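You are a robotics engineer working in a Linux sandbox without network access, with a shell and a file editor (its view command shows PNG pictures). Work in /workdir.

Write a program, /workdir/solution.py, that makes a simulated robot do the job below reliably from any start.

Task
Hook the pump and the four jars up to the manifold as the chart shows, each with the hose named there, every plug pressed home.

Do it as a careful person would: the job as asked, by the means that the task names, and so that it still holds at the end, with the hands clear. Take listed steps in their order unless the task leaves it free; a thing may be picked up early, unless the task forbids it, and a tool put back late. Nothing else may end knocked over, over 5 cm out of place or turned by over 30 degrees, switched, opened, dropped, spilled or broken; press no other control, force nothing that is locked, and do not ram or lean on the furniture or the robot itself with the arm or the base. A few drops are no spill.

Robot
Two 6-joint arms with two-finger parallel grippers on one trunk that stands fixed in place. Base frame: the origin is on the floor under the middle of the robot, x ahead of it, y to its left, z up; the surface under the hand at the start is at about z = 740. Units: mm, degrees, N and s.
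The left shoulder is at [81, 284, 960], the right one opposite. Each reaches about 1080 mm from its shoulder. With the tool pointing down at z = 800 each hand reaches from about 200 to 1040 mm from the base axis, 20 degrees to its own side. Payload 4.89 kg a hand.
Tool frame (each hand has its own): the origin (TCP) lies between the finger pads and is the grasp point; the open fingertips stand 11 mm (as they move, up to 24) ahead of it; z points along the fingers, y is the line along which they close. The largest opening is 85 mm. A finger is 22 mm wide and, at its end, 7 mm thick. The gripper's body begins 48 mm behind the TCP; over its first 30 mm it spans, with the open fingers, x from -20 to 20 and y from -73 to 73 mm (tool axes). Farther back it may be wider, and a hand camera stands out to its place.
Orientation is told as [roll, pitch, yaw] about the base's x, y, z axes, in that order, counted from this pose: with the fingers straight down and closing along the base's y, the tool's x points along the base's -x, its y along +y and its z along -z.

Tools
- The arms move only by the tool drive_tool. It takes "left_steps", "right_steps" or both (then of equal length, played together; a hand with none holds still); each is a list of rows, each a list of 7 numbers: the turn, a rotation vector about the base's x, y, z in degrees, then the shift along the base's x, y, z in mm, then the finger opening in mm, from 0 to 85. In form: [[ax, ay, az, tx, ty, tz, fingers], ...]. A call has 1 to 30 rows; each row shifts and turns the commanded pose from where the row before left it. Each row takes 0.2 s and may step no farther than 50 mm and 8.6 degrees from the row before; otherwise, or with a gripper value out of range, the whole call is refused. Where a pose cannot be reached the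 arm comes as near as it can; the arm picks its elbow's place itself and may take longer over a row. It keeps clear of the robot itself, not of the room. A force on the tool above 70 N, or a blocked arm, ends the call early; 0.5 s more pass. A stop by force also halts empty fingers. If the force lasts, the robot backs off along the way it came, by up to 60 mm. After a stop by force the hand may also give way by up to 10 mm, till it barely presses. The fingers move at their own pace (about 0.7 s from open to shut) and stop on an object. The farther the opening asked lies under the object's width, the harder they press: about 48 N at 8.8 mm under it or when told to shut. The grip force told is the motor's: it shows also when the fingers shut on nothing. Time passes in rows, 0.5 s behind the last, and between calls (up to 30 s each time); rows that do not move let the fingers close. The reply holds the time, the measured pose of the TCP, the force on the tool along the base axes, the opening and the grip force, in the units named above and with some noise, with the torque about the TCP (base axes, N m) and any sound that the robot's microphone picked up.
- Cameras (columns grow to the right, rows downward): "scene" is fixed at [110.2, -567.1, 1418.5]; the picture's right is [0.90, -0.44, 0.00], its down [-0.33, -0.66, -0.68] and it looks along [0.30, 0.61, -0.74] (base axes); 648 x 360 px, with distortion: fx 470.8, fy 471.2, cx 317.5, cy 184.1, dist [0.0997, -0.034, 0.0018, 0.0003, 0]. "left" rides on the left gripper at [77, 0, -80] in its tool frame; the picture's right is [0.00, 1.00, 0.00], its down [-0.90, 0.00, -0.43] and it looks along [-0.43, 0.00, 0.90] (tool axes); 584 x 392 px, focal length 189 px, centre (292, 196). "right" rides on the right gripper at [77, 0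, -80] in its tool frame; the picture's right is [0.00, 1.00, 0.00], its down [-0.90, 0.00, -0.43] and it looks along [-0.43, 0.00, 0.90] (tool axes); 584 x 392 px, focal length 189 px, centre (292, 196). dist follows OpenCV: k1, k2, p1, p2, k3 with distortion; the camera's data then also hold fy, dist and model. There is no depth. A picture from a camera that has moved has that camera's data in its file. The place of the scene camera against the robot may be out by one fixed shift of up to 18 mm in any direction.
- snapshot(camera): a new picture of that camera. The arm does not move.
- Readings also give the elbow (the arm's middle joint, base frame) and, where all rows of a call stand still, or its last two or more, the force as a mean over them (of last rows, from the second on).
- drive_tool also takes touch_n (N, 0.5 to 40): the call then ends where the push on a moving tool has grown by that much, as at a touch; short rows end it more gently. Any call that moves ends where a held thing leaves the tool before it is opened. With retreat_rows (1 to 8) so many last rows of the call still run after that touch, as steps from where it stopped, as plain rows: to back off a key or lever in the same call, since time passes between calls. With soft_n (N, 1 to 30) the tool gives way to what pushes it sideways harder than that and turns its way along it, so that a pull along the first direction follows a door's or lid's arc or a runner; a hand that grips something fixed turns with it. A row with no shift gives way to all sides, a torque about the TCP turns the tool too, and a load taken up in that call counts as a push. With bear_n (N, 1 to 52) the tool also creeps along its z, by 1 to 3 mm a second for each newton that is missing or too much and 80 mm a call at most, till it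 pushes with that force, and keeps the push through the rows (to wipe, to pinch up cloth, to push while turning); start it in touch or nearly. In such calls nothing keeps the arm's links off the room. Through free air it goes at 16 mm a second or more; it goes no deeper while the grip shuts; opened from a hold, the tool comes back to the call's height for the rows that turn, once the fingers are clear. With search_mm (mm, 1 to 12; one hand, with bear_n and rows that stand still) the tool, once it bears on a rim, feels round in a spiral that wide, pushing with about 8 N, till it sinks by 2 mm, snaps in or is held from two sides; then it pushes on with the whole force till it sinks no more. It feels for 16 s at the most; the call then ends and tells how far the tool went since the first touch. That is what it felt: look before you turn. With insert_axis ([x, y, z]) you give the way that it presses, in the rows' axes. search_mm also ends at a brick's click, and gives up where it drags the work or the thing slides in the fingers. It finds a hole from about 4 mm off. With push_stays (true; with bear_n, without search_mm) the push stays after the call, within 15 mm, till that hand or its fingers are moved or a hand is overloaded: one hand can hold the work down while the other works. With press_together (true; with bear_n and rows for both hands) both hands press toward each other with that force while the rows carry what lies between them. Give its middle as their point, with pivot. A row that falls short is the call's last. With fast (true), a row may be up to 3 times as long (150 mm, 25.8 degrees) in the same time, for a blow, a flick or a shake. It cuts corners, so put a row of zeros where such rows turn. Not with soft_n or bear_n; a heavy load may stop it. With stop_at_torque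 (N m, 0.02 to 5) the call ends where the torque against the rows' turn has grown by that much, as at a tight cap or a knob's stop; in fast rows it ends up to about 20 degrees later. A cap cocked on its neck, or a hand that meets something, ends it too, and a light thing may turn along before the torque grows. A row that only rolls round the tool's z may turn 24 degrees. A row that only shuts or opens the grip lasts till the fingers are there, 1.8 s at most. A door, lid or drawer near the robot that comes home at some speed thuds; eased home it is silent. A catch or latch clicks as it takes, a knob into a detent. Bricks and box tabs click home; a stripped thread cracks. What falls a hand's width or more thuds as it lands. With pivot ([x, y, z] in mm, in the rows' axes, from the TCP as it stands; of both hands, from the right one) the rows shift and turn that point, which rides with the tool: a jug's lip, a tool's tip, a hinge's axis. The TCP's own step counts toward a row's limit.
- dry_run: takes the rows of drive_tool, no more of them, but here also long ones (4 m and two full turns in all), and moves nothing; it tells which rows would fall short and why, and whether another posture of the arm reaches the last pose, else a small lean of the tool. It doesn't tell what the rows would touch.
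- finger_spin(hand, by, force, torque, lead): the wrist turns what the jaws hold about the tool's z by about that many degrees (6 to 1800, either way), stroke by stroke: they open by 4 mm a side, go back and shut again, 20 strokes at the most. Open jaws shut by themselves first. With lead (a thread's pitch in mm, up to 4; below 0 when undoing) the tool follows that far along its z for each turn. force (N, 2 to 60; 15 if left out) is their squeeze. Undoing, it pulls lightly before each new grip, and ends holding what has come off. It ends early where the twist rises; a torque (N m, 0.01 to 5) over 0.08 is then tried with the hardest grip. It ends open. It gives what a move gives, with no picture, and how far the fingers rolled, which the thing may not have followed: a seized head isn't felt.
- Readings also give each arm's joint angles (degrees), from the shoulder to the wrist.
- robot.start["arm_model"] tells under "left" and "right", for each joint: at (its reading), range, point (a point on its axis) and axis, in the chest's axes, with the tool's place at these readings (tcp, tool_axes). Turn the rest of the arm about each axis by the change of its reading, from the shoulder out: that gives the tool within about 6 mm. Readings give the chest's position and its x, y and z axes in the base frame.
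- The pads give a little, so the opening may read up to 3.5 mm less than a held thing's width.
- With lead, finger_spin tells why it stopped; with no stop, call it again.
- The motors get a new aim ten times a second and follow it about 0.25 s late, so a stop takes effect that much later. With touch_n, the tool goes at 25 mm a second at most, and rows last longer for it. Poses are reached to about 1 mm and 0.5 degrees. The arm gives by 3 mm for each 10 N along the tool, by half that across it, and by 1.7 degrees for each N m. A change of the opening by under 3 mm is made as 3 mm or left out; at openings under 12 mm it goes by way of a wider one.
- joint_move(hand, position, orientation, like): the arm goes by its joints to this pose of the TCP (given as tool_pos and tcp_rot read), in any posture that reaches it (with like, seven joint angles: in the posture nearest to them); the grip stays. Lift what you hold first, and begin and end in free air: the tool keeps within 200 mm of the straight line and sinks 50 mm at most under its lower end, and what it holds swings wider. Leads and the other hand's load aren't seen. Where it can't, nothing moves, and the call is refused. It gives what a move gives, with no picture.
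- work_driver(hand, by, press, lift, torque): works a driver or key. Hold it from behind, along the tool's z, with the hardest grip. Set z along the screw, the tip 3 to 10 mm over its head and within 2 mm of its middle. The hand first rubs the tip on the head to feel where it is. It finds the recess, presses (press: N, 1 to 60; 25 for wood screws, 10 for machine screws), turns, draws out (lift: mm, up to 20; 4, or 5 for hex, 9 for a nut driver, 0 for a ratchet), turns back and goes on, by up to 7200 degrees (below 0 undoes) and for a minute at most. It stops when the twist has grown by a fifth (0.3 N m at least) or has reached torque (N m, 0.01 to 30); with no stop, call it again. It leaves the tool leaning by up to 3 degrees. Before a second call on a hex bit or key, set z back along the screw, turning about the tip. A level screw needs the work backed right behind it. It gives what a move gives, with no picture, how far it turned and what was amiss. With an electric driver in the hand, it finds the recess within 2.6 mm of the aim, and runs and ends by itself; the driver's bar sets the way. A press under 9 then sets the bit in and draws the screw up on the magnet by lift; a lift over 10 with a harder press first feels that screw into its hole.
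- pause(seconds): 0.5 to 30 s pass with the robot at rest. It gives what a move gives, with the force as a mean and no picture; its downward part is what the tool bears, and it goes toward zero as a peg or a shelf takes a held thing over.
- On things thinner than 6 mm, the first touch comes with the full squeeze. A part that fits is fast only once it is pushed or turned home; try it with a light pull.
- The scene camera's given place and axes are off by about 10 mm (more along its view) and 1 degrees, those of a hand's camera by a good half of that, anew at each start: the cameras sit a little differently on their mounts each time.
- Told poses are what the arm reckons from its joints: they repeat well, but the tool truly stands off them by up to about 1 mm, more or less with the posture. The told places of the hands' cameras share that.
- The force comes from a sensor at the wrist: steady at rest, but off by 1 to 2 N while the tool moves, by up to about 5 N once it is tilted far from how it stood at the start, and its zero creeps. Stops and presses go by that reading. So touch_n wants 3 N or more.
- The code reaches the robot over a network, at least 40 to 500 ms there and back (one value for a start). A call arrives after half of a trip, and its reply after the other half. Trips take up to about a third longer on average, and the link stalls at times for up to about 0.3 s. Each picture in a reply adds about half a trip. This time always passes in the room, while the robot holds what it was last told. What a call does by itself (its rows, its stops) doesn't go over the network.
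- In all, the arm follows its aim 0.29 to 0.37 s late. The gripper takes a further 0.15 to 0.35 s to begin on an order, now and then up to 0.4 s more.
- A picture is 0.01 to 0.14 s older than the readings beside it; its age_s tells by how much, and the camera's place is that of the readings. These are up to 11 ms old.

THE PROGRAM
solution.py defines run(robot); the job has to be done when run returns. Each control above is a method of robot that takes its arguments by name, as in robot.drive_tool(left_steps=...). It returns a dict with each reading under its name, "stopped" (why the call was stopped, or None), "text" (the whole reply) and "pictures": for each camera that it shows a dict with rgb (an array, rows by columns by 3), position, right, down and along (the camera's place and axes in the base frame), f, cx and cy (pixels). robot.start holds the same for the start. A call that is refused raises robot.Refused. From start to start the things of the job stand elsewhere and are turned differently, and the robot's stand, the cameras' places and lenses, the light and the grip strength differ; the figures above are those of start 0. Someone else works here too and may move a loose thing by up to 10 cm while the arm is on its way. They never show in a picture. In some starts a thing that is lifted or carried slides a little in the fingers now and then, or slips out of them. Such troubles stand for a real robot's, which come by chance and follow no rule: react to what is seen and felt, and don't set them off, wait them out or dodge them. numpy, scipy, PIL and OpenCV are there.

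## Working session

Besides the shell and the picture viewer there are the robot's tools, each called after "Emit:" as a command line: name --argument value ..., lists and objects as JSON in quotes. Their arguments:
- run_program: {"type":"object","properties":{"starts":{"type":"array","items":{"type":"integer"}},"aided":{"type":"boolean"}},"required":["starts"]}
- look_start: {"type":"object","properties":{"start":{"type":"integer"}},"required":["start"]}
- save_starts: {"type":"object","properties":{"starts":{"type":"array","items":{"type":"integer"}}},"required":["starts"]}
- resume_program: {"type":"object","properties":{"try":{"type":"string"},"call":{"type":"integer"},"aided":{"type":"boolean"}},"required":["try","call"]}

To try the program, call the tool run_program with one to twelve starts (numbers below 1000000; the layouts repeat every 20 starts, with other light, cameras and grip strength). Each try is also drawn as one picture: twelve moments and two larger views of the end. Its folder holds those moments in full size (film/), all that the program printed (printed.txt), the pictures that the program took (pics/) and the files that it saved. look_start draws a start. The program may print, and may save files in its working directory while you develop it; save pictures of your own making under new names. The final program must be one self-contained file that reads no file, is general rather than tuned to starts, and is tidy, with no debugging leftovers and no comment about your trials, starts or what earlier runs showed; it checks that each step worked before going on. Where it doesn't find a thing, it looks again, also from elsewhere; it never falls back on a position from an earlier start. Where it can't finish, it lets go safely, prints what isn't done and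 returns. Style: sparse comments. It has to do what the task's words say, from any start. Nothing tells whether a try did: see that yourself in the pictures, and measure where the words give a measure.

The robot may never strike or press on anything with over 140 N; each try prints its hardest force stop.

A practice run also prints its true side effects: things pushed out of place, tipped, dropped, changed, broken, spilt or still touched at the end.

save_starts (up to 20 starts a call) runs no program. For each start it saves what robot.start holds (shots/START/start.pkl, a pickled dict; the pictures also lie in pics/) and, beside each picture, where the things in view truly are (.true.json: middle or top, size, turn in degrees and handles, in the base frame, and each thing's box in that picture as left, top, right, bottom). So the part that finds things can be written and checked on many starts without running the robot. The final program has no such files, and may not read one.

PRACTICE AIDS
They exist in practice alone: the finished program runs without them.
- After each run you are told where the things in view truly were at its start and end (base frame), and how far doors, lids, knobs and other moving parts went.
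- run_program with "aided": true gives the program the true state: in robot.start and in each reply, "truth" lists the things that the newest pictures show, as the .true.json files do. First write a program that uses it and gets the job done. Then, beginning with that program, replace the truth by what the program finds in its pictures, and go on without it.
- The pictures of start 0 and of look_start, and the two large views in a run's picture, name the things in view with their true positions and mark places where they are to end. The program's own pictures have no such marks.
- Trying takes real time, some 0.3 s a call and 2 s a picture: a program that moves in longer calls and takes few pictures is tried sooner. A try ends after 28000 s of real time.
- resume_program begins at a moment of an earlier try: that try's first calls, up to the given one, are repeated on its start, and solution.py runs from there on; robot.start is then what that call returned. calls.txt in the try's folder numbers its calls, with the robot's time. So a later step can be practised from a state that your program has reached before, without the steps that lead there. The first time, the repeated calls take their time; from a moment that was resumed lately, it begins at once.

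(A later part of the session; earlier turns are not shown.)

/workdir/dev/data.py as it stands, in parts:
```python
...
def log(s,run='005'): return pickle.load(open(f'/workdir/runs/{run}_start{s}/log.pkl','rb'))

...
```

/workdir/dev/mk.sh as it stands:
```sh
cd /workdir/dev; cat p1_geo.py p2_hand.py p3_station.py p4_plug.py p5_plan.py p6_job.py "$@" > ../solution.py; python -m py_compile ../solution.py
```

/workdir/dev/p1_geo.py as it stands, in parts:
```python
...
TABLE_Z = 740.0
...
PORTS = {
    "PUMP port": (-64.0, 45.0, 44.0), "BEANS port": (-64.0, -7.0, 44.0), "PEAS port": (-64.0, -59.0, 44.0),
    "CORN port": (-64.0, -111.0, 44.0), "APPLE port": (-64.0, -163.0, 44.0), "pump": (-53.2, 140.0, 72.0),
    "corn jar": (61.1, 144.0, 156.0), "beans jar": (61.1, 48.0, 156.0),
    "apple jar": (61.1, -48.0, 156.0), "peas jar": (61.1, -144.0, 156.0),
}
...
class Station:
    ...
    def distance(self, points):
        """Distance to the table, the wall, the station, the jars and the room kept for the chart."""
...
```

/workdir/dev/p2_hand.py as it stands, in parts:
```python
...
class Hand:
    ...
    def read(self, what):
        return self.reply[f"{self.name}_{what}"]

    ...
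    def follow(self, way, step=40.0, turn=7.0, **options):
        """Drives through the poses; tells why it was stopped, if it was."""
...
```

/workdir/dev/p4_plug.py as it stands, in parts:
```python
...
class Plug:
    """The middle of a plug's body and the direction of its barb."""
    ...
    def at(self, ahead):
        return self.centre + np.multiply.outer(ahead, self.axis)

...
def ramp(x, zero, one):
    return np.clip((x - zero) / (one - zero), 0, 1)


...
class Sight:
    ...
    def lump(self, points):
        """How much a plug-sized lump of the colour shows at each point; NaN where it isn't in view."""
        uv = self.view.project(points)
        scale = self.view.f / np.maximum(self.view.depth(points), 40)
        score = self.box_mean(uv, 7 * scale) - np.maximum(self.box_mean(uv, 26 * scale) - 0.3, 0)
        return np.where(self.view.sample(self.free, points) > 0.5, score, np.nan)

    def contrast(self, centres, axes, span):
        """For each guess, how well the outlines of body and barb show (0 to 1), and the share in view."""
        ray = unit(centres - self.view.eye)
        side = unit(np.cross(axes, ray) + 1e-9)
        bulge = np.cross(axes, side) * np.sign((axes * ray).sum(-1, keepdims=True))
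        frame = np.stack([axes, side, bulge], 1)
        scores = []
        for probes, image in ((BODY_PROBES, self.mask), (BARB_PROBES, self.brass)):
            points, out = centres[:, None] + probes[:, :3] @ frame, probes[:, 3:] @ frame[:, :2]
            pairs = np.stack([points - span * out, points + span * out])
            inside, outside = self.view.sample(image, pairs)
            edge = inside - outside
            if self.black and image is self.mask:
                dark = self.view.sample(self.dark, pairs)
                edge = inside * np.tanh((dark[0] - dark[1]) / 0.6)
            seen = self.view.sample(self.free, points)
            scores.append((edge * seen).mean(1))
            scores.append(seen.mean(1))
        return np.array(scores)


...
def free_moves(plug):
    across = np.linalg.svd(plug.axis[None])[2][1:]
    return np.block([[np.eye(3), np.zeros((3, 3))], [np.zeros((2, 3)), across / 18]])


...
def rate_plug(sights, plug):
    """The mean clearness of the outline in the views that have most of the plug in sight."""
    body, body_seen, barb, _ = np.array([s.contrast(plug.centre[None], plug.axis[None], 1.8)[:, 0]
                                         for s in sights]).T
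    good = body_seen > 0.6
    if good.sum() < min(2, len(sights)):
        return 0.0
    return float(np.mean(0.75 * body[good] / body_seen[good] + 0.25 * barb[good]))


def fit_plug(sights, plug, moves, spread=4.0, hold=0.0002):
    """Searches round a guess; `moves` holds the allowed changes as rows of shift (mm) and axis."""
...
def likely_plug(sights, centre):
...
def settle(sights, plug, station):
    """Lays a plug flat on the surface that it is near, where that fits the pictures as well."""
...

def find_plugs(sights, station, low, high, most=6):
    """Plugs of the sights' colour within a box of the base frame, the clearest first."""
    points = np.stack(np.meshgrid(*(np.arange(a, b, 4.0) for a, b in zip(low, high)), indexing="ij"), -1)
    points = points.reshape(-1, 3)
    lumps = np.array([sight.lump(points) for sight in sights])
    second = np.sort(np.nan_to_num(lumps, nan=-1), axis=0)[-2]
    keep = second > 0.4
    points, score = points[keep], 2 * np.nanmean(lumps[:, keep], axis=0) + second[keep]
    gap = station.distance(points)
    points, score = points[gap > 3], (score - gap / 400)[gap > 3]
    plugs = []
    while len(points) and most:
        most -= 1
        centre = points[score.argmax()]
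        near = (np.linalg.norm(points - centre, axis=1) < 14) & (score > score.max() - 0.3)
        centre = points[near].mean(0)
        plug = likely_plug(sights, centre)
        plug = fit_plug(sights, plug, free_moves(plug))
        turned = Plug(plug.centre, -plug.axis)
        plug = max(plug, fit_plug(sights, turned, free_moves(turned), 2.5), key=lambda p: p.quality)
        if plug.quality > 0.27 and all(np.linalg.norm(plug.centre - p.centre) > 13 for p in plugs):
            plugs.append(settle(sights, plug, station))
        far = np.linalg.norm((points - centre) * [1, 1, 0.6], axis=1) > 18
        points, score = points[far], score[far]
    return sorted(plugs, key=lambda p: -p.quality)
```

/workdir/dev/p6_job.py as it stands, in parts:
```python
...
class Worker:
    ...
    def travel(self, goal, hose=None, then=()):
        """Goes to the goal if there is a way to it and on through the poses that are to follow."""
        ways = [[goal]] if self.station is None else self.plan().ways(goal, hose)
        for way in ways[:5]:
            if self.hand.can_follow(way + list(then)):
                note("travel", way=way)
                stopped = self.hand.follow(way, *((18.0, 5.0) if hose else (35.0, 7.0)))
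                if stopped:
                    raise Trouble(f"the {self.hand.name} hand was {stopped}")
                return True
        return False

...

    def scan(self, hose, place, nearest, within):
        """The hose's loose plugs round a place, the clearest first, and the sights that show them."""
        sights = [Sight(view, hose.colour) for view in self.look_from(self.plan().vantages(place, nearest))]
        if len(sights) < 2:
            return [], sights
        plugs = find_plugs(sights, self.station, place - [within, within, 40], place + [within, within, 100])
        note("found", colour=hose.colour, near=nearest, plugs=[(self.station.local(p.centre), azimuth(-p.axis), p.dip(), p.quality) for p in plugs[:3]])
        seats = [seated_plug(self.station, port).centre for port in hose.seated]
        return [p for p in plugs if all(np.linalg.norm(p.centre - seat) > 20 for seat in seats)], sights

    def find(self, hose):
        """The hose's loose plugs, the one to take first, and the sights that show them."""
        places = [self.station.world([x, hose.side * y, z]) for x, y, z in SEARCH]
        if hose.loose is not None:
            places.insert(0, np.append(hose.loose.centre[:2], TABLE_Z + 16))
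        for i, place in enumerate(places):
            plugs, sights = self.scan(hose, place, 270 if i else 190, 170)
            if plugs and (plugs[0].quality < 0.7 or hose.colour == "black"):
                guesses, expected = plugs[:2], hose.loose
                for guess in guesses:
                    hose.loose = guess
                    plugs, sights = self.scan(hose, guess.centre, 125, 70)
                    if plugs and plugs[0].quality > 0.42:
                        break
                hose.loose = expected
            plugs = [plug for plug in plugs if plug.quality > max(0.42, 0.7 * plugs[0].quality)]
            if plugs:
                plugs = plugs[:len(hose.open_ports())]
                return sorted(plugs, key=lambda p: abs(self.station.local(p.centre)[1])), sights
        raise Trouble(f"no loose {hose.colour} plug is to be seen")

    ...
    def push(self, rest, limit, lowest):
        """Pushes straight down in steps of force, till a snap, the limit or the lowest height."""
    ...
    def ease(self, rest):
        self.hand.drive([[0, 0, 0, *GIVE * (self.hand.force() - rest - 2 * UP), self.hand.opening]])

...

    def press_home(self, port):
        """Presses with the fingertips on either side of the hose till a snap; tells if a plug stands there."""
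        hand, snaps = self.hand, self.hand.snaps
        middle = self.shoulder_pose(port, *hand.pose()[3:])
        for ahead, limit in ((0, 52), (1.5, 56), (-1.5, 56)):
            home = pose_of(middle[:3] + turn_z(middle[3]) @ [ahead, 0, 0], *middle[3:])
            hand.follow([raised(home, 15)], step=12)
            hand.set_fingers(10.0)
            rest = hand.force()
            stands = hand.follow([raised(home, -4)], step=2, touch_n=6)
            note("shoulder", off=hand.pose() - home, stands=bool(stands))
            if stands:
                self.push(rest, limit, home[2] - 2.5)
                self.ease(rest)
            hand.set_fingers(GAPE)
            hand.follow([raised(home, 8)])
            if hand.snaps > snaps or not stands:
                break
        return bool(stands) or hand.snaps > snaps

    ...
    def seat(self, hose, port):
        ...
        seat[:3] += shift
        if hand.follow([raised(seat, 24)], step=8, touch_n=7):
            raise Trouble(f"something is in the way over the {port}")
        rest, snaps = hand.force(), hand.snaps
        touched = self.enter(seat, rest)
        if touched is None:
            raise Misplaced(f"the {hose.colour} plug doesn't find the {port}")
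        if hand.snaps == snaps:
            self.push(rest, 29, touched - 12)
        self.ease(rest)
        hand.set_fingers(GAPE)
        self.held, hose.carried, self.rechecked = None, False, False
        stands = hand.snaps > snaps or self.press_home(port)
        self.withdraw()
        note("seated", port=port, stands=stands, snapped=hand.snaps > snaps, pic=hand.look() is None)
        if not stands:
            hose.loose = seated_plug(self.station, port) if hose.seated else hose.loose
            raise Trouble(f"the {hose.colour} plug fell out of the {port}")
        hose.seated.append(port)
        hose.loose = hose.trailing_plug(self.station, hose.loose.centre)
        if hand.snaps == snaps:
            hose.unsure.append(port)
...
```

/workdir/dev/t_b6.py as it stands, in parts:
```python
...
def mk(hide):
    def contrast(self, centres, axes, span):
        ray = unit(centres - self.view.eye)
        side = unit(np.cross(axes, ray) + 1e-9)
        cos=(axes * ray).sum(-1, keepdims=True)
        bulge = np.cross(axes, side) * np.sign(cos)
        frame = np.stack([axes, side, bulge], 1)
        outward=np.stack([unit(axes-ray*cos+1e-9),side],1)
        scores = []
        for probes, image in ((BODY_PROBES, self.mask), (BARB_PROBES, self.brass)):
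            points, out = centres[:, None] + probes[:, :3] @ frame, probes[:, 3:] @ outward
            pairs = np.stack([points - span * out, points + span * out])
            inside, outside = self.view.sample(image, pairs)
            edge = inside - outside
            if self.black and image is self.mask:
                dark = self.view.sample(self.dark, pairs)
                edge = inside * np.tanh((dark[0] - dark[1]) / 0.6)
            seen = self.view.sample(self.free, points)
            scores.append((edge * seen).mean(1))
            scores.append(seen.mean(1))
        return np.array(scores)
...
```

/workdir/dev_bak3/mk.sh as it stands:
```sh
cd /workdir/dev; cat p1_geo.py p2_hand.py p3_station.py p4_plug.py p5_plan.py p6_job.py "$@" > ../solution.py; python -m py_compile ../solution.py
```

```bash
cd /workdir; grep -v " press \| touch \| dry \| travel \| found \| hole " runs/017_start213/notes.txt | sed -n '/APPLE port stands/,$p' | awk '{print substr($0,1,190)}' | tail -22;  grep -v " dry " runs/017_start213/notes.txt | tail -32 | cut -c1-230 | grep -v "^ \|^$" | head -26
```

```text
    raise Trouble(f"the {self.hand.name} hand was {stopped}")
<run_path>.Trouble: the left hand was stopped in row 14 (left hand): the force on the tool passed its limit at 90 N (the readings are from after the stop); the commanded pose is now the meas

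During handling of the above exception, another exception occurred:

Traceback (most recent call last):
  File "solution.py", line 1314, in run
    _run(_Spy(robot))
    ~~~~^^^^^^^^^^^^^
  File "solution.py", line 1243, in run
    work(left, right, hoses)
    ~~~~^^^^^^^^^^^^^^^^^^^^
  File "solution.py", line 1235, in work
    worker.hook_up(hose)
    ~~~~~~~~~~~~~~^^^^^^
  File "solution.py", line 1206, in hook_up
    note("TROUBLE", text=str(trouble))
    ~~~~^^^^^^^^^^^^^^^^^^^^^^^^^^^^^^
  File "solution.py", line 1274, in note
    raise RuntimeError("too many troubles")
RuntimeError: too many troubles

c803 t1062 p205 found colour=black near=125 plugs=(([-10.5, 202.6, 53.3], 42.5, 85.7, 0.42), ([58.0, 192.1, 37.2], 19.9, -3.8, 0.35), ([-3.9, 189.7, 32.8], 135.2, 42.2, 0.27))
c805 t1066 p205 travel way=([575.7, 537.1, 909.2, -40.1, -15.1], [575.7, 537.1, 909.2, -68.8, -26.7], [590.8, 538.9, 885.0, -97.5, -38.3], [590.8, 538.9, 806.6, -97.5, -38.3])
c806 t1070 p205 CRASH text=Traceback (most recent call last):
<run_path>.Trouble: the left hand was stopped in row 14 (left hand): the force on the tool passed its limit at 90 N (the readings are from after the stop); the commanded pose is now the measured one
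During handling of the above exception, another exception occurred:
Traceback (most recent call last):
RuntimeError: too many troubles
```

```bash
cd /workdir; grep -v " dry \| travel \| found " runs/017_start219/notes.txt | sed -n '/seat port=pump/,/seated port=pump/p' | cut -c1-190; cat runs/017_start219/printed.txt | tail -5 | cut -c1-300; cat dev/t_sh.py
```

```text
c107 t141 p27 seat port=pump turn=-90.0 pitch=-60.0 cost=2.0
c108 t141 p28 hole off=[-0.73, -0.17] opening=16.0
c111 t147 p28 touch tap=(0, 0) off=[-0.2, -1.1, 9.1, 0.0, 0.2] f=[-0.5, -0.2, -2.8]
c112 t148 p28 press off=[540.8, 334.4, 11.5] f=[-3.9, -3.3, 9.3] heard=None
c113 t149 p28 press off=[540.6, 334.2, 9.0] f=[-3.5, -1.0, 13.6] heard=None
c114 t150 p28 press off=[540.4, 334.4, 7.7] f=[-4.2, -3.9, 24.7] heard=None
c115 t151 p28 press off=[540.3, 334.3, 5.5] f=[-3.1, -2.0, 30.6] heard=None
c119 t158 p29 seated port=pump stands=True snapped=True pic=False
All ten plugs have snapped home.
troubles []
import glob,re,sys,numpy as np
rows=[]
for d in sorted(glob.glob('runs/01[1-9]_start*')+glob.glob('runs/02*_start*')):
    try: L=open(d+'/notes.txt').read().splitlines()
    except: continue
    port=None
    for i,l in enumerate(L):
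        m=re.search(r' seat port=(.*?) turn=(\S+) pitch=(\S+)',l)
        if m: port=m.group(1); pitch=float(m.group(3)); n=0
        m=re.search(r' shoulder off=\[(.*?)\] stands=(\S+)',l)
        if m:
            n+=1
            z=float(m.group(1).split(',')[2]); pr=[]
            for k in L[i+1:]:
                mm=re.search(r' press off=\[(.*?)\] f=\[(.*?)\] heard=(\S+)',k)
                if not mm: break
                pr.append((round(float(mm.group(1).split(",")[2])-(5 if d<"runs/014" else 2.5),1),float(mm.group(2).split(',')[2]),mm.group(3)))
            sn=next((p for p in pr if 'snap' in p[2]),None)
            rows.append((d[5:],port,n,pitch,z,sn,pr))
print(len(rows))
ok=[r for r in rows if r[5]]
print('touch',np.percentile([r[4] for r in ok],[0,5,50,95,100]).round(1))
print('snap z',np.percentile([r[5][0] for r in ok],[0,5,50,95,100]).round(1))
print('last z',np.percentile([r[6][-1][0] for r in ok],[0,5,50,95,100]).round(1))
print('max f',np.percentile([max(p[1] for p in r[6]) for r in ok],[0,5,25,50,75,90,95,100]).round(1))
for r in rows:
    if not r[5] or r[2]>1 or max(p[1] for p in r[6])>50: print(r[0],r[1],r[2],r[3],r[4],[(p[0],round(p[1]))+(('S',) if 'snap' in p[2] else ()) for p in r[6]])
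```

```bash
cd /workdir/dev; python - <<'E'
s=open('p4_plug.py').read()
s=s.replace('''        bulge = np.cross(axes, side) * np.sign((axes * ray).sum(-1, keepdims=True))
        frame = np.stack([axes, side, bulge], 1)
''','''        bulge = np.cross(axes, side) * np.sign((axes * ray).sum(-1, keepdims=True))
        frame, outward = np.stack([axes, side, bulge], 1), np.stack([np.cross(ray, side), side], 1)
''')
s=s.replace("probes[:, 3:] @ frame[:, :2]","probes[:, 3:] @ outward")
s=s.replace('''    return float(np.mean(0.75 * body[good] / body_seen[good] + 0.25 * barb[good]))''',
'''    clearness = np.mean(0.75 * body[good] / body_seen[good] + 0.25 * barb[good])
    return float(clearness * (0.75 + 0.25 * ramp(barb.max(), 0, 0.25)) if len(sights) > 1 else clearness)''')
a=s.index('def find_plugs')
s=s[:a]+'''def find_plugs(sights, station, low, high, guesses=(), most=6):
    """Plugs of the sights' colour within a box of the base frame or near the guesses, the clearest first."""
    points = np.stack(np.meshgrid(*(np.arange(a, b, 4.0) for a, b in zip(low, high)), indexing="ij"), -1)
    points = points.reshape(-1, 3)
    lumps = np.array([sight.lump(points) for sight in sights])
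    second = np.sort(np.nan_to_num(lumps, nan=-1), axis=0)[-2]
    keep = second > 0.4
    points, score = points[keep], 2 * np.nanmean(lumps[:, keep], axis=0) + second[keep]
    gap = station.distance(points)
    points, score = points[gap > 3], (score - gap / 400)[gap > 3]
    fits = [fit_plug(sights, guess, free_moves(guess), 2.5) for guess in guesses]
    while len(points) and len(fits) < most + len(guesses):
        centre = points[score.argmax()]
        near = (np.linalg.norm(points - centre, axis=1) < 14) & (score > score.max() - 0.3)
        centre = points[near].mean(0)
        plug = likely_plug(sights, centre)
        plug = fit_plug(sights, plug, free_moves(plug))
        turned = Plug(plug.centre, -plug.axis)
        fits.append(max(plug, fit_plug(sights, turned, free_moves(turned), 2.5), key=lambda p: p.quality))
        far = np.linalg.norm((points - centre) * [1, 1, 0.6], axis=1) > 18
        points, score = points[far], score[far]
    plugs = []
    for plug in sorted(fits, key=lambda p: -p.quality):
        if plug.quality > 0.27 and all(np.linalg.norm(plug.centre - p.centre) > 15 for p in plugs):
            plugs.append(settle(sights, plug, station))
    return sorted(plugs, key=lambda p: -p.quality)
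'''
open('p4_plug.py','w').write(s)
E
python - <<'E'
import numpy as np
a=np.array([1.,0,0]);ray=np.array([0.5,0,-.866]);side=np.cross(a,ray);side/=np.linalg.norm(side);print(np.cross(ray,side))
E
time python t_b4.py | cut -c1-150
```

```text
[0.866 0.    0.5  ]
104
base board 92 err med/p90 1.0 1.7 >3mm 0 dip>10 0 q<.42 0 q p10/med [0.65 0.73]
base other 58 err med/p90 1.5 4.9 >3mm 10 dip>10 5 q<.42 7 q p10/med [0.34 0.71]
base false >.42: 2 >.5: 0 max 0.49
   011_start13 40 None [-95.0, 238.0, 18.0] 29 [99, 99, 0]
   011_start15 53 None [-60.0, 220.0, 19.0] 66 [99, 99, 0]
   011_start8 30 None [-138.0, 288.0, 22.0] 40 [3.27, 4.18, 0.68]
   011_start9 43 None [-118.0, 247.0, 23.0] 41 [3.49, 2.55, 0.65]
   012_start29 23 125 [-133.0, 254.0, 19.0] 31 [3.98, 8.8, 0.69]
   015_start40 28 190 [-76.0, 202.0, 23.0] 72 [7.13, 6.68, 0.34]
   015_start40 31 270 [-76.0, 202.0, 23.0] 72 [1.26, 3.37, 0.3]
   015_start40 34 270 [-76.0, 202.0, 23.0] 72 [99, 99, 0]
   015_start47 31 125 [-112.0, 212.0, 24.0] 49 [3.07, 4.68, 0.51]
   017_start213 20 190 [-88.0, 207.0, 16.0] 50 [1.0, 1.45, 0.45]
   017_start213 26 270 [-88.0, 207.0, 16.0] 50 [7.4, 14.19, 0.34]
   017_start213 29 270 [-88.0, 207.0, 16.0] 50 [99, 99, 0]
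real	1m31.792s
user	2m45.466s
sys	0m3.762s
```

```bash
cd /workdir/dev; diff <(cat ../dev_bak3/p6_job.py) p6_job.py && echo "p6 unchanged"; grep -n "guesses\|outward\|clearness" p4_plug.py | cut -c1-140; head -c 300 ../solution.py
```

```text
p6 unchanged
6:# Probes on a plug's outline: place along and across the axis, bulge toward the eye, outward direction.
109:        frame, outward = np.stack([axes, side, bulge], 1), np.stack([np.cross(ray, side), side], 1)
112:            points, out = centres[:, None] + probes[:, :3] @ frame, probes[:, 3:] @ outward
140:    """The mean clearness of the outline in the views that have most of the plug in sight."""
146:    clearness = np.mean(0.75 * body[good] / body_seen[good] + 0.25 * barb[good])
147:    return float(clearness * (0.75 + 0.25 * ramp(barb.max(), 0, 0.25)) if len(sights) > 1 else clearness)
187:def find_plugs(sights, station, low, high, guesses=(), most=6):
188:    """Plugs of the sights' colour within a box of the base frame or near the guesses, the clearest first."""
197:    fits = [fit_plug(sights, guess, free_moves(guess), 2.5) for guess in guesses]
198:    while len(points) and len(fits) < most + len(guesses):
"""Connects the pump and the four jars to the manifold with the five hoses."""
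import contextlib
import copy
import itertools

import cv2
import numpy as np
from scipy import ndimage
from scipy.optimize import least_squares
from scipy.spatial import cKDTree
from scipy.spatial.transform import Rotati
```

```bash
cd /workdir/dev; python - <<'E'
s=open('p6_job.py').read()
def rep(a,b):
    global s
    assert s.count(a)==1,(a,s.count(a))
    s=s.replace(a,b)
rep("def scan(self, hose, place, nearest, within):","def scan(self, hose, place, nearest, within, guesses=()):")
rep("place - [within, within, 40], place + [within, within, 100])","place - [within, within, 40], place + [within, within, 100], guesses)")
rep("self.scan(hose, guess.centre, 125, 70)","self.scan(hose, guess.centre, 125, 70, guesses)")
rep("""                stopped = self.hand.follow(way, *((18.0, 5.0) if hose else (35.0, 7.0)))
""","""                slow = hose or goal[2] < TABLE_Z + 120
                stopped = self.hand.follow(way, *((18.0, 5.0) if slow else (35.0, 7.0)))
""")
rep("""    def press_home(self, port):
        \"\"\"Presses with the fingertips on either side of the hose till a snap; tells if a plug stands there.\"\"\"
        hand, snaps = self.hand, self.hand.snaps
""","""    def press_home(self, port, snaps):
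        \"\"\"Presses with the fingertips on either side of the hose till a snap; tells if a plug stands there.\"\"\"
        hand = self.hand
""")
rep("""            self.push(rest, 29, touched - 12)
        self.ease(rest)
""","""            self.push(rest, 29, touched - 12)
        home = hand.snaps > snaps
        self.ease(rest)
""")
rep("stands = hand.snaps > snaps or self.press_home(port)","stands = home or self.press_home(port, snaps)")
rep("                    self.press_home(port)\n","                    self.press_home(port, snaps)\n")
open('p6_job.py','w').write(s)
E
cat > t_b8.py <<'E'
import os; os.environ['OMP_NUM_THREADS']=os.environ['OPENBLAS_NUM_THREADS']='1'
from data import *
import multiprocessing as mp
cv2.setNumThreads(1)
def code(d):
    g={}; exec(''.join(open(f'/workdir/{d}/{p}.py').read() for p in ('p1_geo','p2_hand','p3_station','p4_plug','p5_plan')),g); return g
GS={'old':code('dev_bak3'),'new':code('dev')}
globals().update({k:GS['new'][k] for k in ('Station','PORTS')})
B=[]
for d in sorted(glob.glob('/workdir/runs/01[26]_*')):
    if not os.path.exists(d+'/log.pkl'): continue
    L=pickle.load(open(d+'/log.pkl','rb')); st=[l for l in L if l['tag']=='calibrated'][1]; st=Station(st['origin'],st['yaw']); n=0
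    for i,l in enumerate(L):
        if l['tag']=='found' and l['colour']!='black' and l.get('near')==190:
            P=[m for m in L[:i] if m['tag']=='pic'][-3:]
            T=[[t for t in m['truth'] or [] if t['name']==l['colour']+' hose plug'] for m in P]
            T=[(np.array(t['centre']),90-t['tilt']) for t in T[0] if all(any(np.linalg.norm(np.array(t['centre'])-u['centre'])<1.6 for u in tt) for tt in T) and t['centre'][2]<780]
            T=[t for t in T if np.linalg.norm(t[0][:2]-np.mean([m['pic']['position'][:2] for m in P],0))<200]
            if T: B.append((d[14:],l['colour'],st.origin,st.yaw,T,[{k:m[k] for k in ('pic','pose','op','fix')} for m in P]))
def one(b):
    d,col,o,yaw,T,P=b; out={}
    for name,g in GS.items():
        st=g['Station'](o,yaw)
        S=[g['Sight'](g['View'](dict(m['pic'],rgb=cv2.imdecode(m['pic']['png'],1)),m['pose'],m['op'],m['fix']),col) for m in P]
        c=T[0][0]; F=g['find_plugs'](S,st,np.append(c[:2]-130,716),np.append(c[:2]+130,856))
        F=[f for f in F if all(np.linalg.norm(f.centre-g['seated_plug'](st,p).centre)>20 for p in PORTS)]
        r=[]
        for c,dip in T:
            G=[f for f in F if np.linalg.norm(f.at(6)-c)<12]; f=max(G,key=lambda p:p.quality) if G else None
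            r.append((np.linalg.norm(f.at(6)-c),abs(f.dip()-dip),f.quality) if f else (99,99,0))
        out[name]=(col,r,max([f.quality for f in F if all(np.linalg.norm(f.at(6)-c)>12 for c,_ in T) and not(f.centre[2]<759 and f.quality>.6)]+[0]))
    return out
with mp.get_context('fork').Pool(2) as p: R=p.map(one,B,4)
for col in ('yellow','red','blue','green'):
    for name in GS:
        E=np.array([e for r in R if r[name][0]==col for e in r[name][1]]); F=np.array([r[name][2] for r in R if r[name][0]==col])
        if len(E): print(col,name,len(E),'err',np.percentile(E[:,0],[50,90,100]).round(1),'dip>10',(E[:,1]>10).sum(),'q',np.percentile(E[:,2],[0,10,50]).round(2),'false',np.sort(F)[-2:].round(2))
E
time python t_b8.py
```

```text
yellow old 74 err [ 1.1  2.2 99. ] dip>10 6 q [0.   0.59 0.78] false [0.49 0.54]
yellow new 74 err [ 1.1  2.3 99. ] dip>10 7 q [0.   0.59 0.8 ] false [0.49 0.54]
red old 62 err [1.  1.7 2.3] dip>10 0 q [0.57 0.66 0.8 ] false [0.34 0.34]
red new 62 err [1.  1.7 2.3] dip>10 0 q [0.58 0.69 0.8 ] false [0.32 0.35]
blue old 33 err [1.3 2.  2.8] dip>10 0 q [0.64 0.7  0.79] false [0.3  0.49]
blue new 33 err [1.3 2.  2.8] dip>10 0 q [0.64 0.71 0.79] false [0.41 0.5 ]
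green old 61 err [1.3 1.7 2.2] dip>10 0 q [0.59 0.69 0.81] false [0.38 0.41]
green new 61 err [1.3 1.7 2.2] dip>10 0 q [0.6  0.7  0.81] false [0.41 0.49]
real	3m25.687s
user	6m13.186s
sys	0m4.700s
```

```bash
cd /workdir/dev; sh mk.sh dbg.py && echo built; cat rep.py | head -40
```

```text
built
import pickle,numpy as np,sys,re
d=sys.argv[1]; skip=set(sys.argv[2].split(',')) if len(sys.argv)>2 else set()
out=[]
for line in open(d+'/notes.txt').read().split('\n'):
    w=line.split(' ')
    if len(w)>3 and w[3] in skip|{'travel'}: continue
    if len(w)>3 and w[3]=='press':
        z=re.search(r'off=\[.*?, .*?, (.*?)\]',line).group(1); f=re.search(r' f=\[.*?, .*?, (.*?)\]',line).group(1)
        out[-1]+=f" ({z},{float(f):.0f}{'*' if 'snap' in line else ''})"; continue
    out.append(re.sub(r'held=.*','',line)[:230].replace(', ',','))
print('\n'.join(out))
```

Emit:
run_program --starts '[213,233,219,200,301,302,303,305,308,311]'

```text
start 213: the program ran to its end; ended at 673 s after 438 calls; force stops 0; side effects: none; picture: runs/018_start213/film.png
truly, at the start (base frame, mm): black hose middle [581.0, 581.0, 753.0]; black hose plug middle [476.0, 573.0, 756.0], turned 52.0 degrees; black hose plug middle [485.0, 536.0, 756.0], turned -23.0 degrees; yellow hose middle [594.0, 663.0, 752.0]; yellow hose plug middle [456.0, 647.0, 756.0], turned 28.0 degrees; yellow hose plug middle [466.0, 610.0, 756.0], turned 1.0 degrees; red hose middle [571.0, -86.0, 752.0]; red hose plug middle [433.0, -67.0, 756.0], turned 9.0 degrees; red hose plug middle [433.0, -105.0, 756.0], turned -10.0 degrees; blue hose middle [570.0, -165.0, 752.0]; blue hose plug middle [433.0, -145.0, 756.0], turned 10.0 degrees; blue hose plug middle [432.0, -183.0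, 756.0], turned -14.0 degrees; green hose middle [571.0, -7.0, 752.0]; green hose plug middle [433.0, 11.0, 756.0], turned 13.0 degrees; green hose plug middle [433.0, -27.0, 756.0], turned -11.0 degrees; long hose board middle [547.0, -86.0, 744.0], turned -90.0 degrees
truly, at the end (base frame, mm): black hose middle [550.0, 356.0, 907.0]; black hose plug middle [540.0, 415.0, 820.0], turned 121.0 degrees; black hose plug middle [529.0, 320.0, 792.0], turned -151.0 degrees; yellow hose middle [558.0, 329.0, 907.0]; yellow hose plug middle [529.0, 164.0, 792.0], turned 121.0 degrees; yellow hose plug middle [654.0, 419.0, 904.0], turned -111.0 degrees; red hose middle [592.0, 348.0, 945.0]; red hose plug middle [529.0, 268.0, 792.0], turned -171.0 degrees; red hose plug middle [654.0, 323.0, 904.0], turned -70.0 degrees; blue hose middle [562.0, 235.0, 909.0]; blue hose plug middle [529.0, 112.0, 792.0], turned 177.0 degrees; blue hose plug middle [654.0, 227.0, 904.0], turned 1.0 degrees; green hose middle [641.0, 198.0, 919.0]; green hose plug middle [529.0, 216.0, 792.0], turned 178.0 degrees; green hose plug middle [654.0, 131.0, 904.0], turned -20.0 degrees
All ten plugs have snapped home.
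troubles []

start 233: the program ran to its end; ended at 921 s after 493 calls; force stops 0; side effects: none; picture: runs/018_start233/film.png
truly, at the start (base frame, mm): black hose middle [581.0, 581.0, 753.0]; black hose plug middle [476.0, 573.0, 756.0], turned 52.0 degrees; black hose plug middle [485.0, 536.0, 756.0], turned -23.0 degrees; yellow hose middle [594.0, 663.0, 752.0]; yellow hose plug middle [456.0, 647.0, 756.0], turned 28.0 degrees; yellow hose plug middle [466.0, 610.0, 756.0], turned 1.0 degrees; red hose middle [571.0, -86.0, 752.0]; red hose plug middle [433.0, -67.0, 756.0], turned 9.0 degrees; red hose plug middle [433.0, -105.0, 756.0], turned -10.0 degrees; blue hose middle [570.0, -165.0, 752.0]; blue hose plug middle [433.0, -145.0, 756.0], turned 10.0 degrees; blue hose plug middle [432.0, -183.0, 756.0], turned -14.0 degrees; green hose middle [571.0, -7.0, 752.0]; green hose plug middle [433.0, 11.0, 756.0], turned 13.0 degrees; green hose plug middle [433.0, -27.0, 756.0], turned -11.0 degrees; peas jar with adapter middle [654.0, 131.0, 825.0], turned -90.0 degrees
truly, at the end (base frame, mm): black hose middle [533.0, 357.0, 909.0]; black hose plug middle [540.0, 415.0, 820.0], turned 121.0 degrees; black hose plug middle [529.0, 320.0, 792.0], turned -151.0 degrees; yellow hose middle [553.0, 329.0, 904.0]; yellow hose plug middle [529.0, 164.0, 792.0], turned 151.0 degrees; yellow hose plug middle [654.0, 419.0, 905.0], turned -108.0 degrees; red hose middle [572.0, 348.0, 951.0]; red hose plug middle [529.0, 268.0, 792.0], turned -170.0 degrees; red hose plug middle [654.0, 323.0, 904.0], turned -71.0 degrees; blue hose middle [561.0, 235.0, 909.0]; blue hose plug middle [529.0, 112.0, 792.0], turned -180.0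 degrees; blue hose plug middle [654.0, 227.0, 904.0], turned -5.0 degrees; green hose middle [641.0, 199.0, 918.0]; green hose plug middle [529.0, 216.0, 792.0], turned 179.0 degrees; green hose plug middle [653.0, 131.0, 904.0], turned -20.0 degrees
All ten plugs have snapped home.
troubles ["c106 t192 p27 TROUBLE text=the pump isn't where it was"]

start 219: the program ran to its end; ended at 633 s after 435 calls; force stops 0; side effects: none; picture: runs/018_start219/film.png
truly, at the start (base frame, mm): black hose middle [590.0, 492.0, 753.0]; black hose plug middle [486.0, 476.0, 756.0], turned 55.0 degrees; black hose plug middle [498.0, 440.0, 756.0], turned -19.0 degrees; yellow hose middle [598.0, 574.0, 752.0]; yellow hose plug middle [461.0, 548.0, 756.0], turned 32.0 degrees; yellow hose plug middle [474.0, 512.0, 756.0], turned 5.0 degrees; red hose middle [601.0, -190.0, 752.0]; red hose plug middle [465.0, -160.0, 756.0], turned 5.0 degrees; red hose plug middle [462.0, -198.0, 756.0], turned -15.0 degrees; blue hose middle [595.0, -269.0, 752.0]; blue hose plug middle [459.0, -238.0, 756.0], turned 6.0 degrees; blue hose plug middle [456.0, -276.0, 756.0], turned -18.0 degrees; green hose middle [608.0, -111.0, 752.0]; green hose plug middle [471.0, -82.0, 756.0], turned 9.0 degrees; green hose plug middle [468.0, -120.0, 756.0], turned -15.0 degrees; corn jar with adapter middle [654.0, 319.0, 825.0], turned -90.0 degrees
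truly, at the end (base frame, mm): black hose middle [551.0, 256.0, 906.0]; black hose plug middle [540.0, 315.0, 820.0], turned 120.0 degrees; black hose plug middle [529.0, 220.0, 792.0], turned -170.0 degrees; yellow hose middle [560.0, 219.0, 912.0]; yellow hose plug middle [529.0, 65.0, 792.0], turned 122.0 degrees; yellow hose plug middle [654.0, 319.0, 904.0], turned -108.0 degrees; red hose middle [642.0, 216.0, 901.0]; red hose plug middle [529.0, 168.0, 792.0], turned 179.0 degrees; red hose plug middle [655.0, 224.0, 904.0], turned -11.0 degrees; blue hose middle [633.0, 108.0, 884.0]; blue hose plug middle [529.0, 12.0, 792.0], turned 179.0 degrees; blue hose plug middle [653.0, 128.0, 904.0], turned -1.0 degrees; green hose middle [650.0, 100.0, 917.0]; green hose plug middle [529.0, 116.0, 792.0], turned 179.0 degrees; green hose plug middle [654.0, 31.0, 904.0], turned -28.0 degrees
All ten plugs have snapped home.
troubles []

start 200: the program ran to its end; ended at 825 s after 451 calls; force stops 0; side effects: none; picture: runs/018_start200/film.png
truly, at the start (base frame, mm): black hose middle [397.0, 460.0, 753.0]; black hose plug middle [292.0, 473.0, 756.0], turned 40.0 degrees; black hose plug middle [294.0, 435.0, 756.0], turned -34.0 degrees; yellow hose middle [426.0, 538.0, 752.0]; yellow hose plug middle [287.0, 548.0, 756.0], turned 17.0 degrees; yellow hose plug middle [290.0, 510.0, 756.0], turned -10.0 degrees; red hose middle [425.0, -212.0, 752.0]; red hose plug middle [291.0, -173.0, 756.0], turned 1.0 degrees; red hose plug middle [286.0, -210.0, 756.0], turned -18.0 degrees; blue hose middle [413.0, -290.0, 752.0]; blue hose plug middle [280.0, -250.0, 756.0], turned 2.0 degrees; blue hose plug middle [274.0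, -288.0, 756.0], turned -22.0 degrees; green hose middle [437.0, -134.0, 752.0]; green hose plug middle [303.0, -96.0, 756.0], turned 5.0 degrees; green hose plug middle [297.0, -133.0, 756.0], turned -19.0 degrees; corn jar with adapter middle [489.0, 321.0, 825.0], turned -86.0 degrees
truly, at the end (base frame, mm): black hose middle [378.0, 249.0, 908.0]; black hose plug middle [376.0, 308.0, 820.0], turned 124.0 degrees; black hose plug middle [372.0, 213.0, 792.0], turned -147.0 degrees; yellow hose middle [399.0, 215.0, 913.0]; yellow hose plug middle [384.0, 57.0, 792.0], turned 125.0 degrees; yellow hose plug middle [489.0, 321.0, 904.0], turned -103.0 degrees; red hose middle [416.0, 224.0, 963.0]; red hose plug middle [376.0, 161.0, 792.0], turned -175.0 degrees; red hose plug middle [497.0, 225.0, 904.0], turned -68.0 degrees; blue hose middle [484.0, 108.0, 884.0]; blue hose plug middle [388.0, 5.0, 792.0], turned -175.0 degrees; blue hose plug middle [504.0, 130.0, 904.0], turned 4.0 degrees; green hose middle [471.0, 96.0, 902.0]; green hose plug middle [380.0, 109.0, 792.0], turned -176.0 degrees; green hose plug middle [511.0, 34.0, 904.0], turned -17.0 degrees; long hose board middle [401.0, -208.0, 744.0], turned -98.0 degrees
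All ten plugs have snapped home.
troubles []

start 301: the program ran to its end; ended at 609 s after 417 calls; force stops 0; side effects: none; picture: runs/018_start301/film.png
truly, at the start (base frame, mm): black hose middle [463.0, 495.0, 753.0]; black hose plug middle [358.0, 509.0, 756.0], turned 40.0 degrees; black hose plug middle [360.0, 471.0, 756.0], turned -35.0 degrees; yellow hose middle [493.0, 573.0, 752.0]; yellow hose plug middle [354.0, 585.0, 756.0], turned 16.0 degrees; yellow hose plug middle [356.0, 547.0, 756.0], turned -11.0 degrees; red hose middle [481.0, -139.0, 752.0]; red hose plug middle [342.0, -121.0, 756.0], turned 10.0 degrees; red hose plug middle [343.0, -159.0, 756.0], turned -9.0 degrees; blue hose middle [481.0, -218.0, 752.0]; blue hose plug middle [343.0, -199.0, 756.0], turned 11.0 degrees; blue hose plug middle [343.0, -237.0, 756.0], turned -13.0 degrees; green hose middle [480.0, -60.0, 752.0]; green hose plug middle [342.0, -43.0, 756.0], turned 14.0 degrees; green hose plug middle [342.0, -81.0, 756.0], turned -10.0 degrees; peas jar with adapter middle [558.0, 81.0, 825.0], turned -85.0 degrees
truly, at the end (base frame, mm): black hose middle [435.0, 296.0, 907.0]; black hose plug middle [419.0, 353.0, 820.0], turned 125.0 degrees; black hose plug middle [417.0, 258.0, 792.0], turned -146.0 degrees; yellow hose middle [445.0, 269.0, 908.0]; yellow hose plug middle [431.0, 103.0, 792.0], turned 127.0 degrees; yellow hose plug middle [533.0, 367.0, 904.0], turned -104.0 degrees; red hose middle [477.0, 291.0, 945.0]; red hose plug middle [421.0, 206.0, 792.0], turned -175.0 degrees; red hose plug middle [541.0, 272.0, 904.0], turned -69.0 degrees; blue hose middle [513.0, 156.0, 904.0]; blue hose plug middle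 [435.0, 51.0, 793.0], turned -175.0 degrees; blue hose plug middle [549.0, 176.0, 904.0], turned 0.0 degrees; green hose middle [544.0, 149.0, 920.0]; green hose plug middle [426.0, 154.0, 792.0], turned -179.0 degrees; green hose plug middle [558.0, 81.0, 904.0], turned -16.0 degrees
All ten plugs have snapped home.
troubles []

start 302: the program ran to its end; ended at 589 s after 417 calls; force stops 0; side effects: none; picture: runs/018_start302/film.png
truly, at the start (base frame, mm): black hose middle [419.0, 601.0, 753.0]; black hose plug middle [315.0, 617.0, 756.0], turned 38.0 degrees; black hose plug middle [316.0, 579.0, 756.0], turned -36.0 degrees; yellow hose middle [451.0, 677.0, 752.0]; yellow hose plug middle [313.0, 693.0, 756.0], turned 15.0 degrees; yellow hose plug middle [314.0, 655.0, 756.0], turned -12.0 degrees; red hose middle [455.0, -32.0, 752.0]; red hose plug middle [316.0, -23.0, 756.0], turned 14.0 degrees; red hose plug middle [318.0, -61.0, 756.0], turned -6.0 degrees; blue hose middle [460.0, -111.0, 752.0]; blue hose plug middle [321.0, -101.0, 756.0], turned 14.0 degrees; blue hose plug middle [324.0, -139.0, 756.0], turned -9.0 degrees; green hose middle [449.0, 47.0, 752.0]; green hose plug middle [310.0, 55.0, 756.0], turned 17.0 degrees; green hose plug middle [313.0, 17.0, 756.0], turned -7.0 degrees; peas jar with adapter middle [504.0, 181.0, 825.0], turned -90.0 degrees
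truly, at the end (base frame, mm): black hose middle [389.0, 409.0, 909.0]; black hose plug middle [390.0, 465.0, 820.0], turned 132.0 degrees; black hose plug middle [379.0, 370.0, 792.0], turned -112.0 degrees; yellow hose middle [405.0, 377.0, 904.0]; yellow hose plug middle [379.0, 214.0, 792.0], turned 150.0 degrees; yellow hose plug middle [504.0, 469.0, 904.0], turned -109.0 degrees; red hose middle [426.0, 393.0, 954.0]; red hose plug middle [504.0, 373.0, 905.0], turned -72.0 degrees; blue hose middle [482.0, 258.0, 881.0]; blue hose plug middle [379.0, 162.0, 792.0], turned 180.0 degrees; blue hose plug middle [504.0, 277.0, 904.0], turned -1.0 degrees; green hose middle [499.0, 237.0, 897.0]; green hose plug middle [379.0, 266.0, 792.0], turned 179.0 degrees; green hose plug middle [503.0, 181.0, 904.0], turned -20.0 degrees
All ten plugs have snapped home.
troubles []

start 303: the program ran to its end; ended at 744 s after 431 calls; force stops 0; side effects: none; picture: runs/018_start303/film.png
truly, at the start (base frame, mm): black hose middle [429.0, 496.0, 753.0]; black hose plug middle [326.0, 519.0, 756.0], turned 35.0 degrees; black hose plug middle [324.0, 481.0, 756.0], turned -39.0 degrees; yellow hose middle [465.0, 571.0, 752.0]; yellow hose plug middle [328.0, 595.0, 756.0], turned 12.0 degrees; yellow hose plug middle [327.0, 557.0, 756.0], turned -15.0 degrees; red hose middle [492.0, -163.0, 752.0]; red hose plug middle [360.0, -116.0, 756.0], turned -2.0 degrees; red hose plug middle [352.0, -153.0, 756.0], turned -22.0 degrees; blue hose middle [475.0, -240.0, 752.0]; blue hose plug middle [344.0, -192.0, 756.0], turned -1.0 degrees; blue hose plug middle [336.0, -229.0, 756.0], turned -25.0 degrees; green hose middle [507.0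, -85.0, 752.0]; green hose plug middle [376.0, -39.0, 756.0], turned 1.0 degrees; green hose plug middle [368.0, -77.0, 756.0], turned -22.0 degrees; corn jar with adapter middle [537.0, 368.0, 825.0], turned -90.0 degrees
truly, at the end (base frame, mm): black hose middle [438.0, 305.0, 906.0]; black hose plug middle [423.0, 364.0, 820.0], turned 121.0 degrees; black hose plug middle [412.0, 269.0, 792.0], turned -141.0 degrees; yellow hose middle [443.0, 270.0, 908.0]; yellow hose plug middle [413.0, 113.0, 792.0], turned 122.0 degrees; yellow hose plug middle [537.0, 368.0, 904.0], turned -107.0 degrees; red hose middle [526.0, 265.0, 903.0]; red hose plug middle [412.0, 217.0, 792.0], turned 179.0 degrees; red hose plug middle [537.0, 272.0, 905.0], turned -11.0 degrees; blue hose middle [445.0, 187.0, 900.0]; blue hose plug middle [413.0, 61.0, 792.0], turned -180.0 degrees; blue hose plug middle [537.0, 176.0, 904.0], turned -1.0 degrees; green hose middle [523.0, 150.0, 927.0]; green hose plug middle [412.0, 165.0, 792.0], turned -179.0 degrees; green hose plug middle [537.0, 79.0, 904.0], turned -20.0 degrees
All ten plugs have snapped home.
troubles []

start 305: the program ran to its end; ended at 680 s after 426 calls; force stops 0; side effects: none; picture: runs/018_start305/film.png
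truly, at the start (base frame, mm): black hose middle [430.0, 505.0, 753.0]; black hose plug middle [325.0, 520.0, 756.0], turned 39.0 degrees; black hose plug middle [327.0, 482.0, 756.0], turned -35.0 degrees; yellow hose middle [460.0, 583.0, 752.0]; yellow hose plug middle [322.0, 596.0, 756.0], turned 16.0 degrees; yellow hose plug middle [324.0, 558.0, 756.0], turned -11.0 degrees; red hose middle [435.0, -122.0, 752.0]; red hose plug middle [296.0, -113.0, 756.0], turned 14.0 degrees; red hose plug middle [299.0, -151.0, 756.0], turned -6.0 degrees; blue hose middle [441.0, -201.0, 752.0]; blue hose plug middle [302.0, -191.0, 756.0], turned 15.0 degrees; blue hose plug middle [305.0, -229.0, 756.0], turned -9.0 degrees; green hose middle [429.0, -43.0, 752.0]; green hose plug middle [290.0, -35.0, 756.0], turned 17.0 degrees; green hose plug middle [293.0, -73.0, 756.0], turned -7.0 degrees; peas jar with adapter middle [511.0, 80.0, 825.0], turned -90.0 degrees
truly, at the end (base frame, mm): black hose middle [409.0, 305.0, 907.0]; black hose plug middle [398.0, 364.0, 820.0], turned 121.0 degrees; black hose plug middle [387.0, 269.0, 792.0], turned -142.0 degrees; yellow hose middle [416.0, 278.0, 905.0]; yellow hose plug middle [387.0, 113.0, 792.0], turned 120.0 degrees; yellow hose plug middle [512.0, 368.0, 904.0], turned -109.0 degrees; red hose middle [453.0, 298.0, 942.0]; red hose plug middle [387.0, 217.0, 792.0], turned -180.0 degrees; red hose plug middle [512.0, 272.0, 904.0], turned -72.0 degrees; blue hose middle [420.0, 186.0, 907.0]; blue hose plug middle [386.0, 61.0, 792.0], turned -179.0 degrees; blue hose plug middle [512.0, 176.0, 904.0], turned -1.0 degrees; green hose middle [500.0, 149.0, 918.0]; green hose plug middle [387.0, 165.0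, 792.0], turned 180.0 degrees; green hose plug middle [511.0, 81.0, 904.0], turned -21.0 degrees
All ten plugs have snapped home.
troubles []

start 308: the program ran to its end; ended at 655 s after 426 calls; force stops 0; side effects: none; picture: runs/018_start308/film.png
truly, at the start (base frame, mm): black hose middle [514.0, 591.0, 753.0]; black hose plug middle [411.0, 614.0, 756.0], turned 35.0 degrees; black hose plug middle [410.0, 576.0, 756.0], turned -40.0 degrees; yellow hose middle [551.0, 666.0, 752.0]; yellow hose plug middle [414.0, 690.0, 756.0], turned 11.0 degrees; yellow hose plug middle [413.0, 652.0, 756.0], turned -16.0 degrees; red hose middle [548.0, -25.0, 752.0]; red hose plug middle [409.0, -12.0, 756.0], turned 12.0 degrees; red hose plug middle [410.0, -50.0, 756.0], turned -7.0 degrees; blue hose middle [551.0, -104.0, 752.0]; blue hose plug middle [412.0, -90.0, 756.0], turned 13.0 degrees; blue hose plug middle [414.0, -128.0, 756.0], turned -11.0 degrees; green hose middle [544.0, 54.0, 752.0]; green hose plug middle [405.0, 65.0, 756.0], turned 16.0 degrees; green hose plug middle [407.0, 28.0, 756.0], turned -8.0 degrees; peas jar with adapter middle [604.0, 181.0, 825.0], turned -90.0 degrees
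truly, at the end (base frame, mm): black hose middle [495.0, 408.0, 908.0]; black hose plug middle [490.0, 465.0, 821.0], turned 121.0 degrees; black hose plug middle [479.0, 370.0, 792.0], turned -141.0 degrees; yellow hose middle [507.0, 381.0, 907.0]; yellow hose plug middle [479.0, 215.0, 792.0], turned 141.0 degrees; yellow hose plug middle [604.0, 470.0, 904.0], turned -108.0 degrees; red hose middle [536.0, 407.0, 934.0]; red hose plug middle [479.0, 318.0, 792.0], turned -160.0 degrees; red hose plug middle [604.0, 373.0, 904.0], turned -71.0 degrees; blue hose middle [582.0, 259.0, 881.0]; blue hose plug middle [479.0, 162.0, 792.0], turned 178.0 degrees; blue hose plug middle [603.0, 277.0, 904.0], turned -1.0 degrees; green hose middle [598.0, 238.0, 898.0]; green hose plug middle [479.0, 266.0, 792.0], turned 179.0 degrees; green hose plug middle [603.0, 182.0, 904.0], turned -20.0 degrees
All ten plugs have snapped home.
troubles []

start 311: the program ran to its end; ended at 688 s after 405 calls; force stops 0; side effects: none; picture: runs/018_start311/film.png
truly, at the start (base frame, mm): black hose middle [434.0, 461.0, 753.0]; black hose plug middle [329.0, 475.0, 756.0], turned 40.0 degrees; black hose plug middle [331.0, 437.0, 756.0], turned -34.0 degrees; yellow hose middle [464.0, 539.0, 752.0]; yellow hose plug middle [325.0, 551.0, 756.0], turned 16.0 degrees; yellow hose plug middle [327.0, 513.0, 756.0], turned -11.0 degrees; red hose middle [502.0, -179.0, 752.0]; red hose plug middle [363.0, -170.0, 756.0], turned 14.0 degrees; red hose plug middle [365.0, -208.0, 756.0], turned -6.0 degrees; blue hose middle [507.0, -258.0, 752.0]; blue hose plug middle [368.0, -248.0, 756.0], turned 15.0 degrees; blue hose plug middle [371.0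, -286.0, 756.0], turned -9.0 degrees; green hose middle [496.0, -100.0, 752.0]; green hose plug middle [357.0, -92.0, 756.0], turned 17.0 degrees; green hose plug middle [360.0, -130.0, 756.0], turned -7.0 degrees; corn jar with adapter middle [554.0, 320.0, 825.0], turned -87.0 degrees
truly, at the end (base frame, mm): black hose middle [454.0, 251.0, 907.0]; black hose plug middle [440.0, 310.0, 820.0], turned 110.0 degrees; black hose plug middle [434.0, 215.0, 792.0], turned -159.0 degrees; yellow hose middle [460.0, 226.0, 906.0]; yellow hose plug middle [441.0, 60.0, 792.0], turned 124.0 degrees; yellow hose plug middle [554.0, 320.0, 904.0], turned -106.0 degrees; red hose middle [491.0, 244.0, 948.0]; red hose plug middle [436.0, 163.0, 792.0], turned -177.0 degrees; red hose plug middle [558.0, 224.0, 904.0], turned -68.0 degrees; blue hose middle [470.0, 132.0, 909.0]; blue hose plug middle [443.0, 8.0, 792.0], turned -176.0 degrees; blue hose plug middle [563.0, 128.0, 904.0], turned 2.0 degrees; green hose middle [553.0, 88.0, 903.0]; green hose plug middle [438.0, 111.0, 792.0], turned -178.0 degrees; green hose plug middle [567.0, 32.0, 904.0], turned -18.0 degrees
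All ten plugs have snapped home.
troubles []
```

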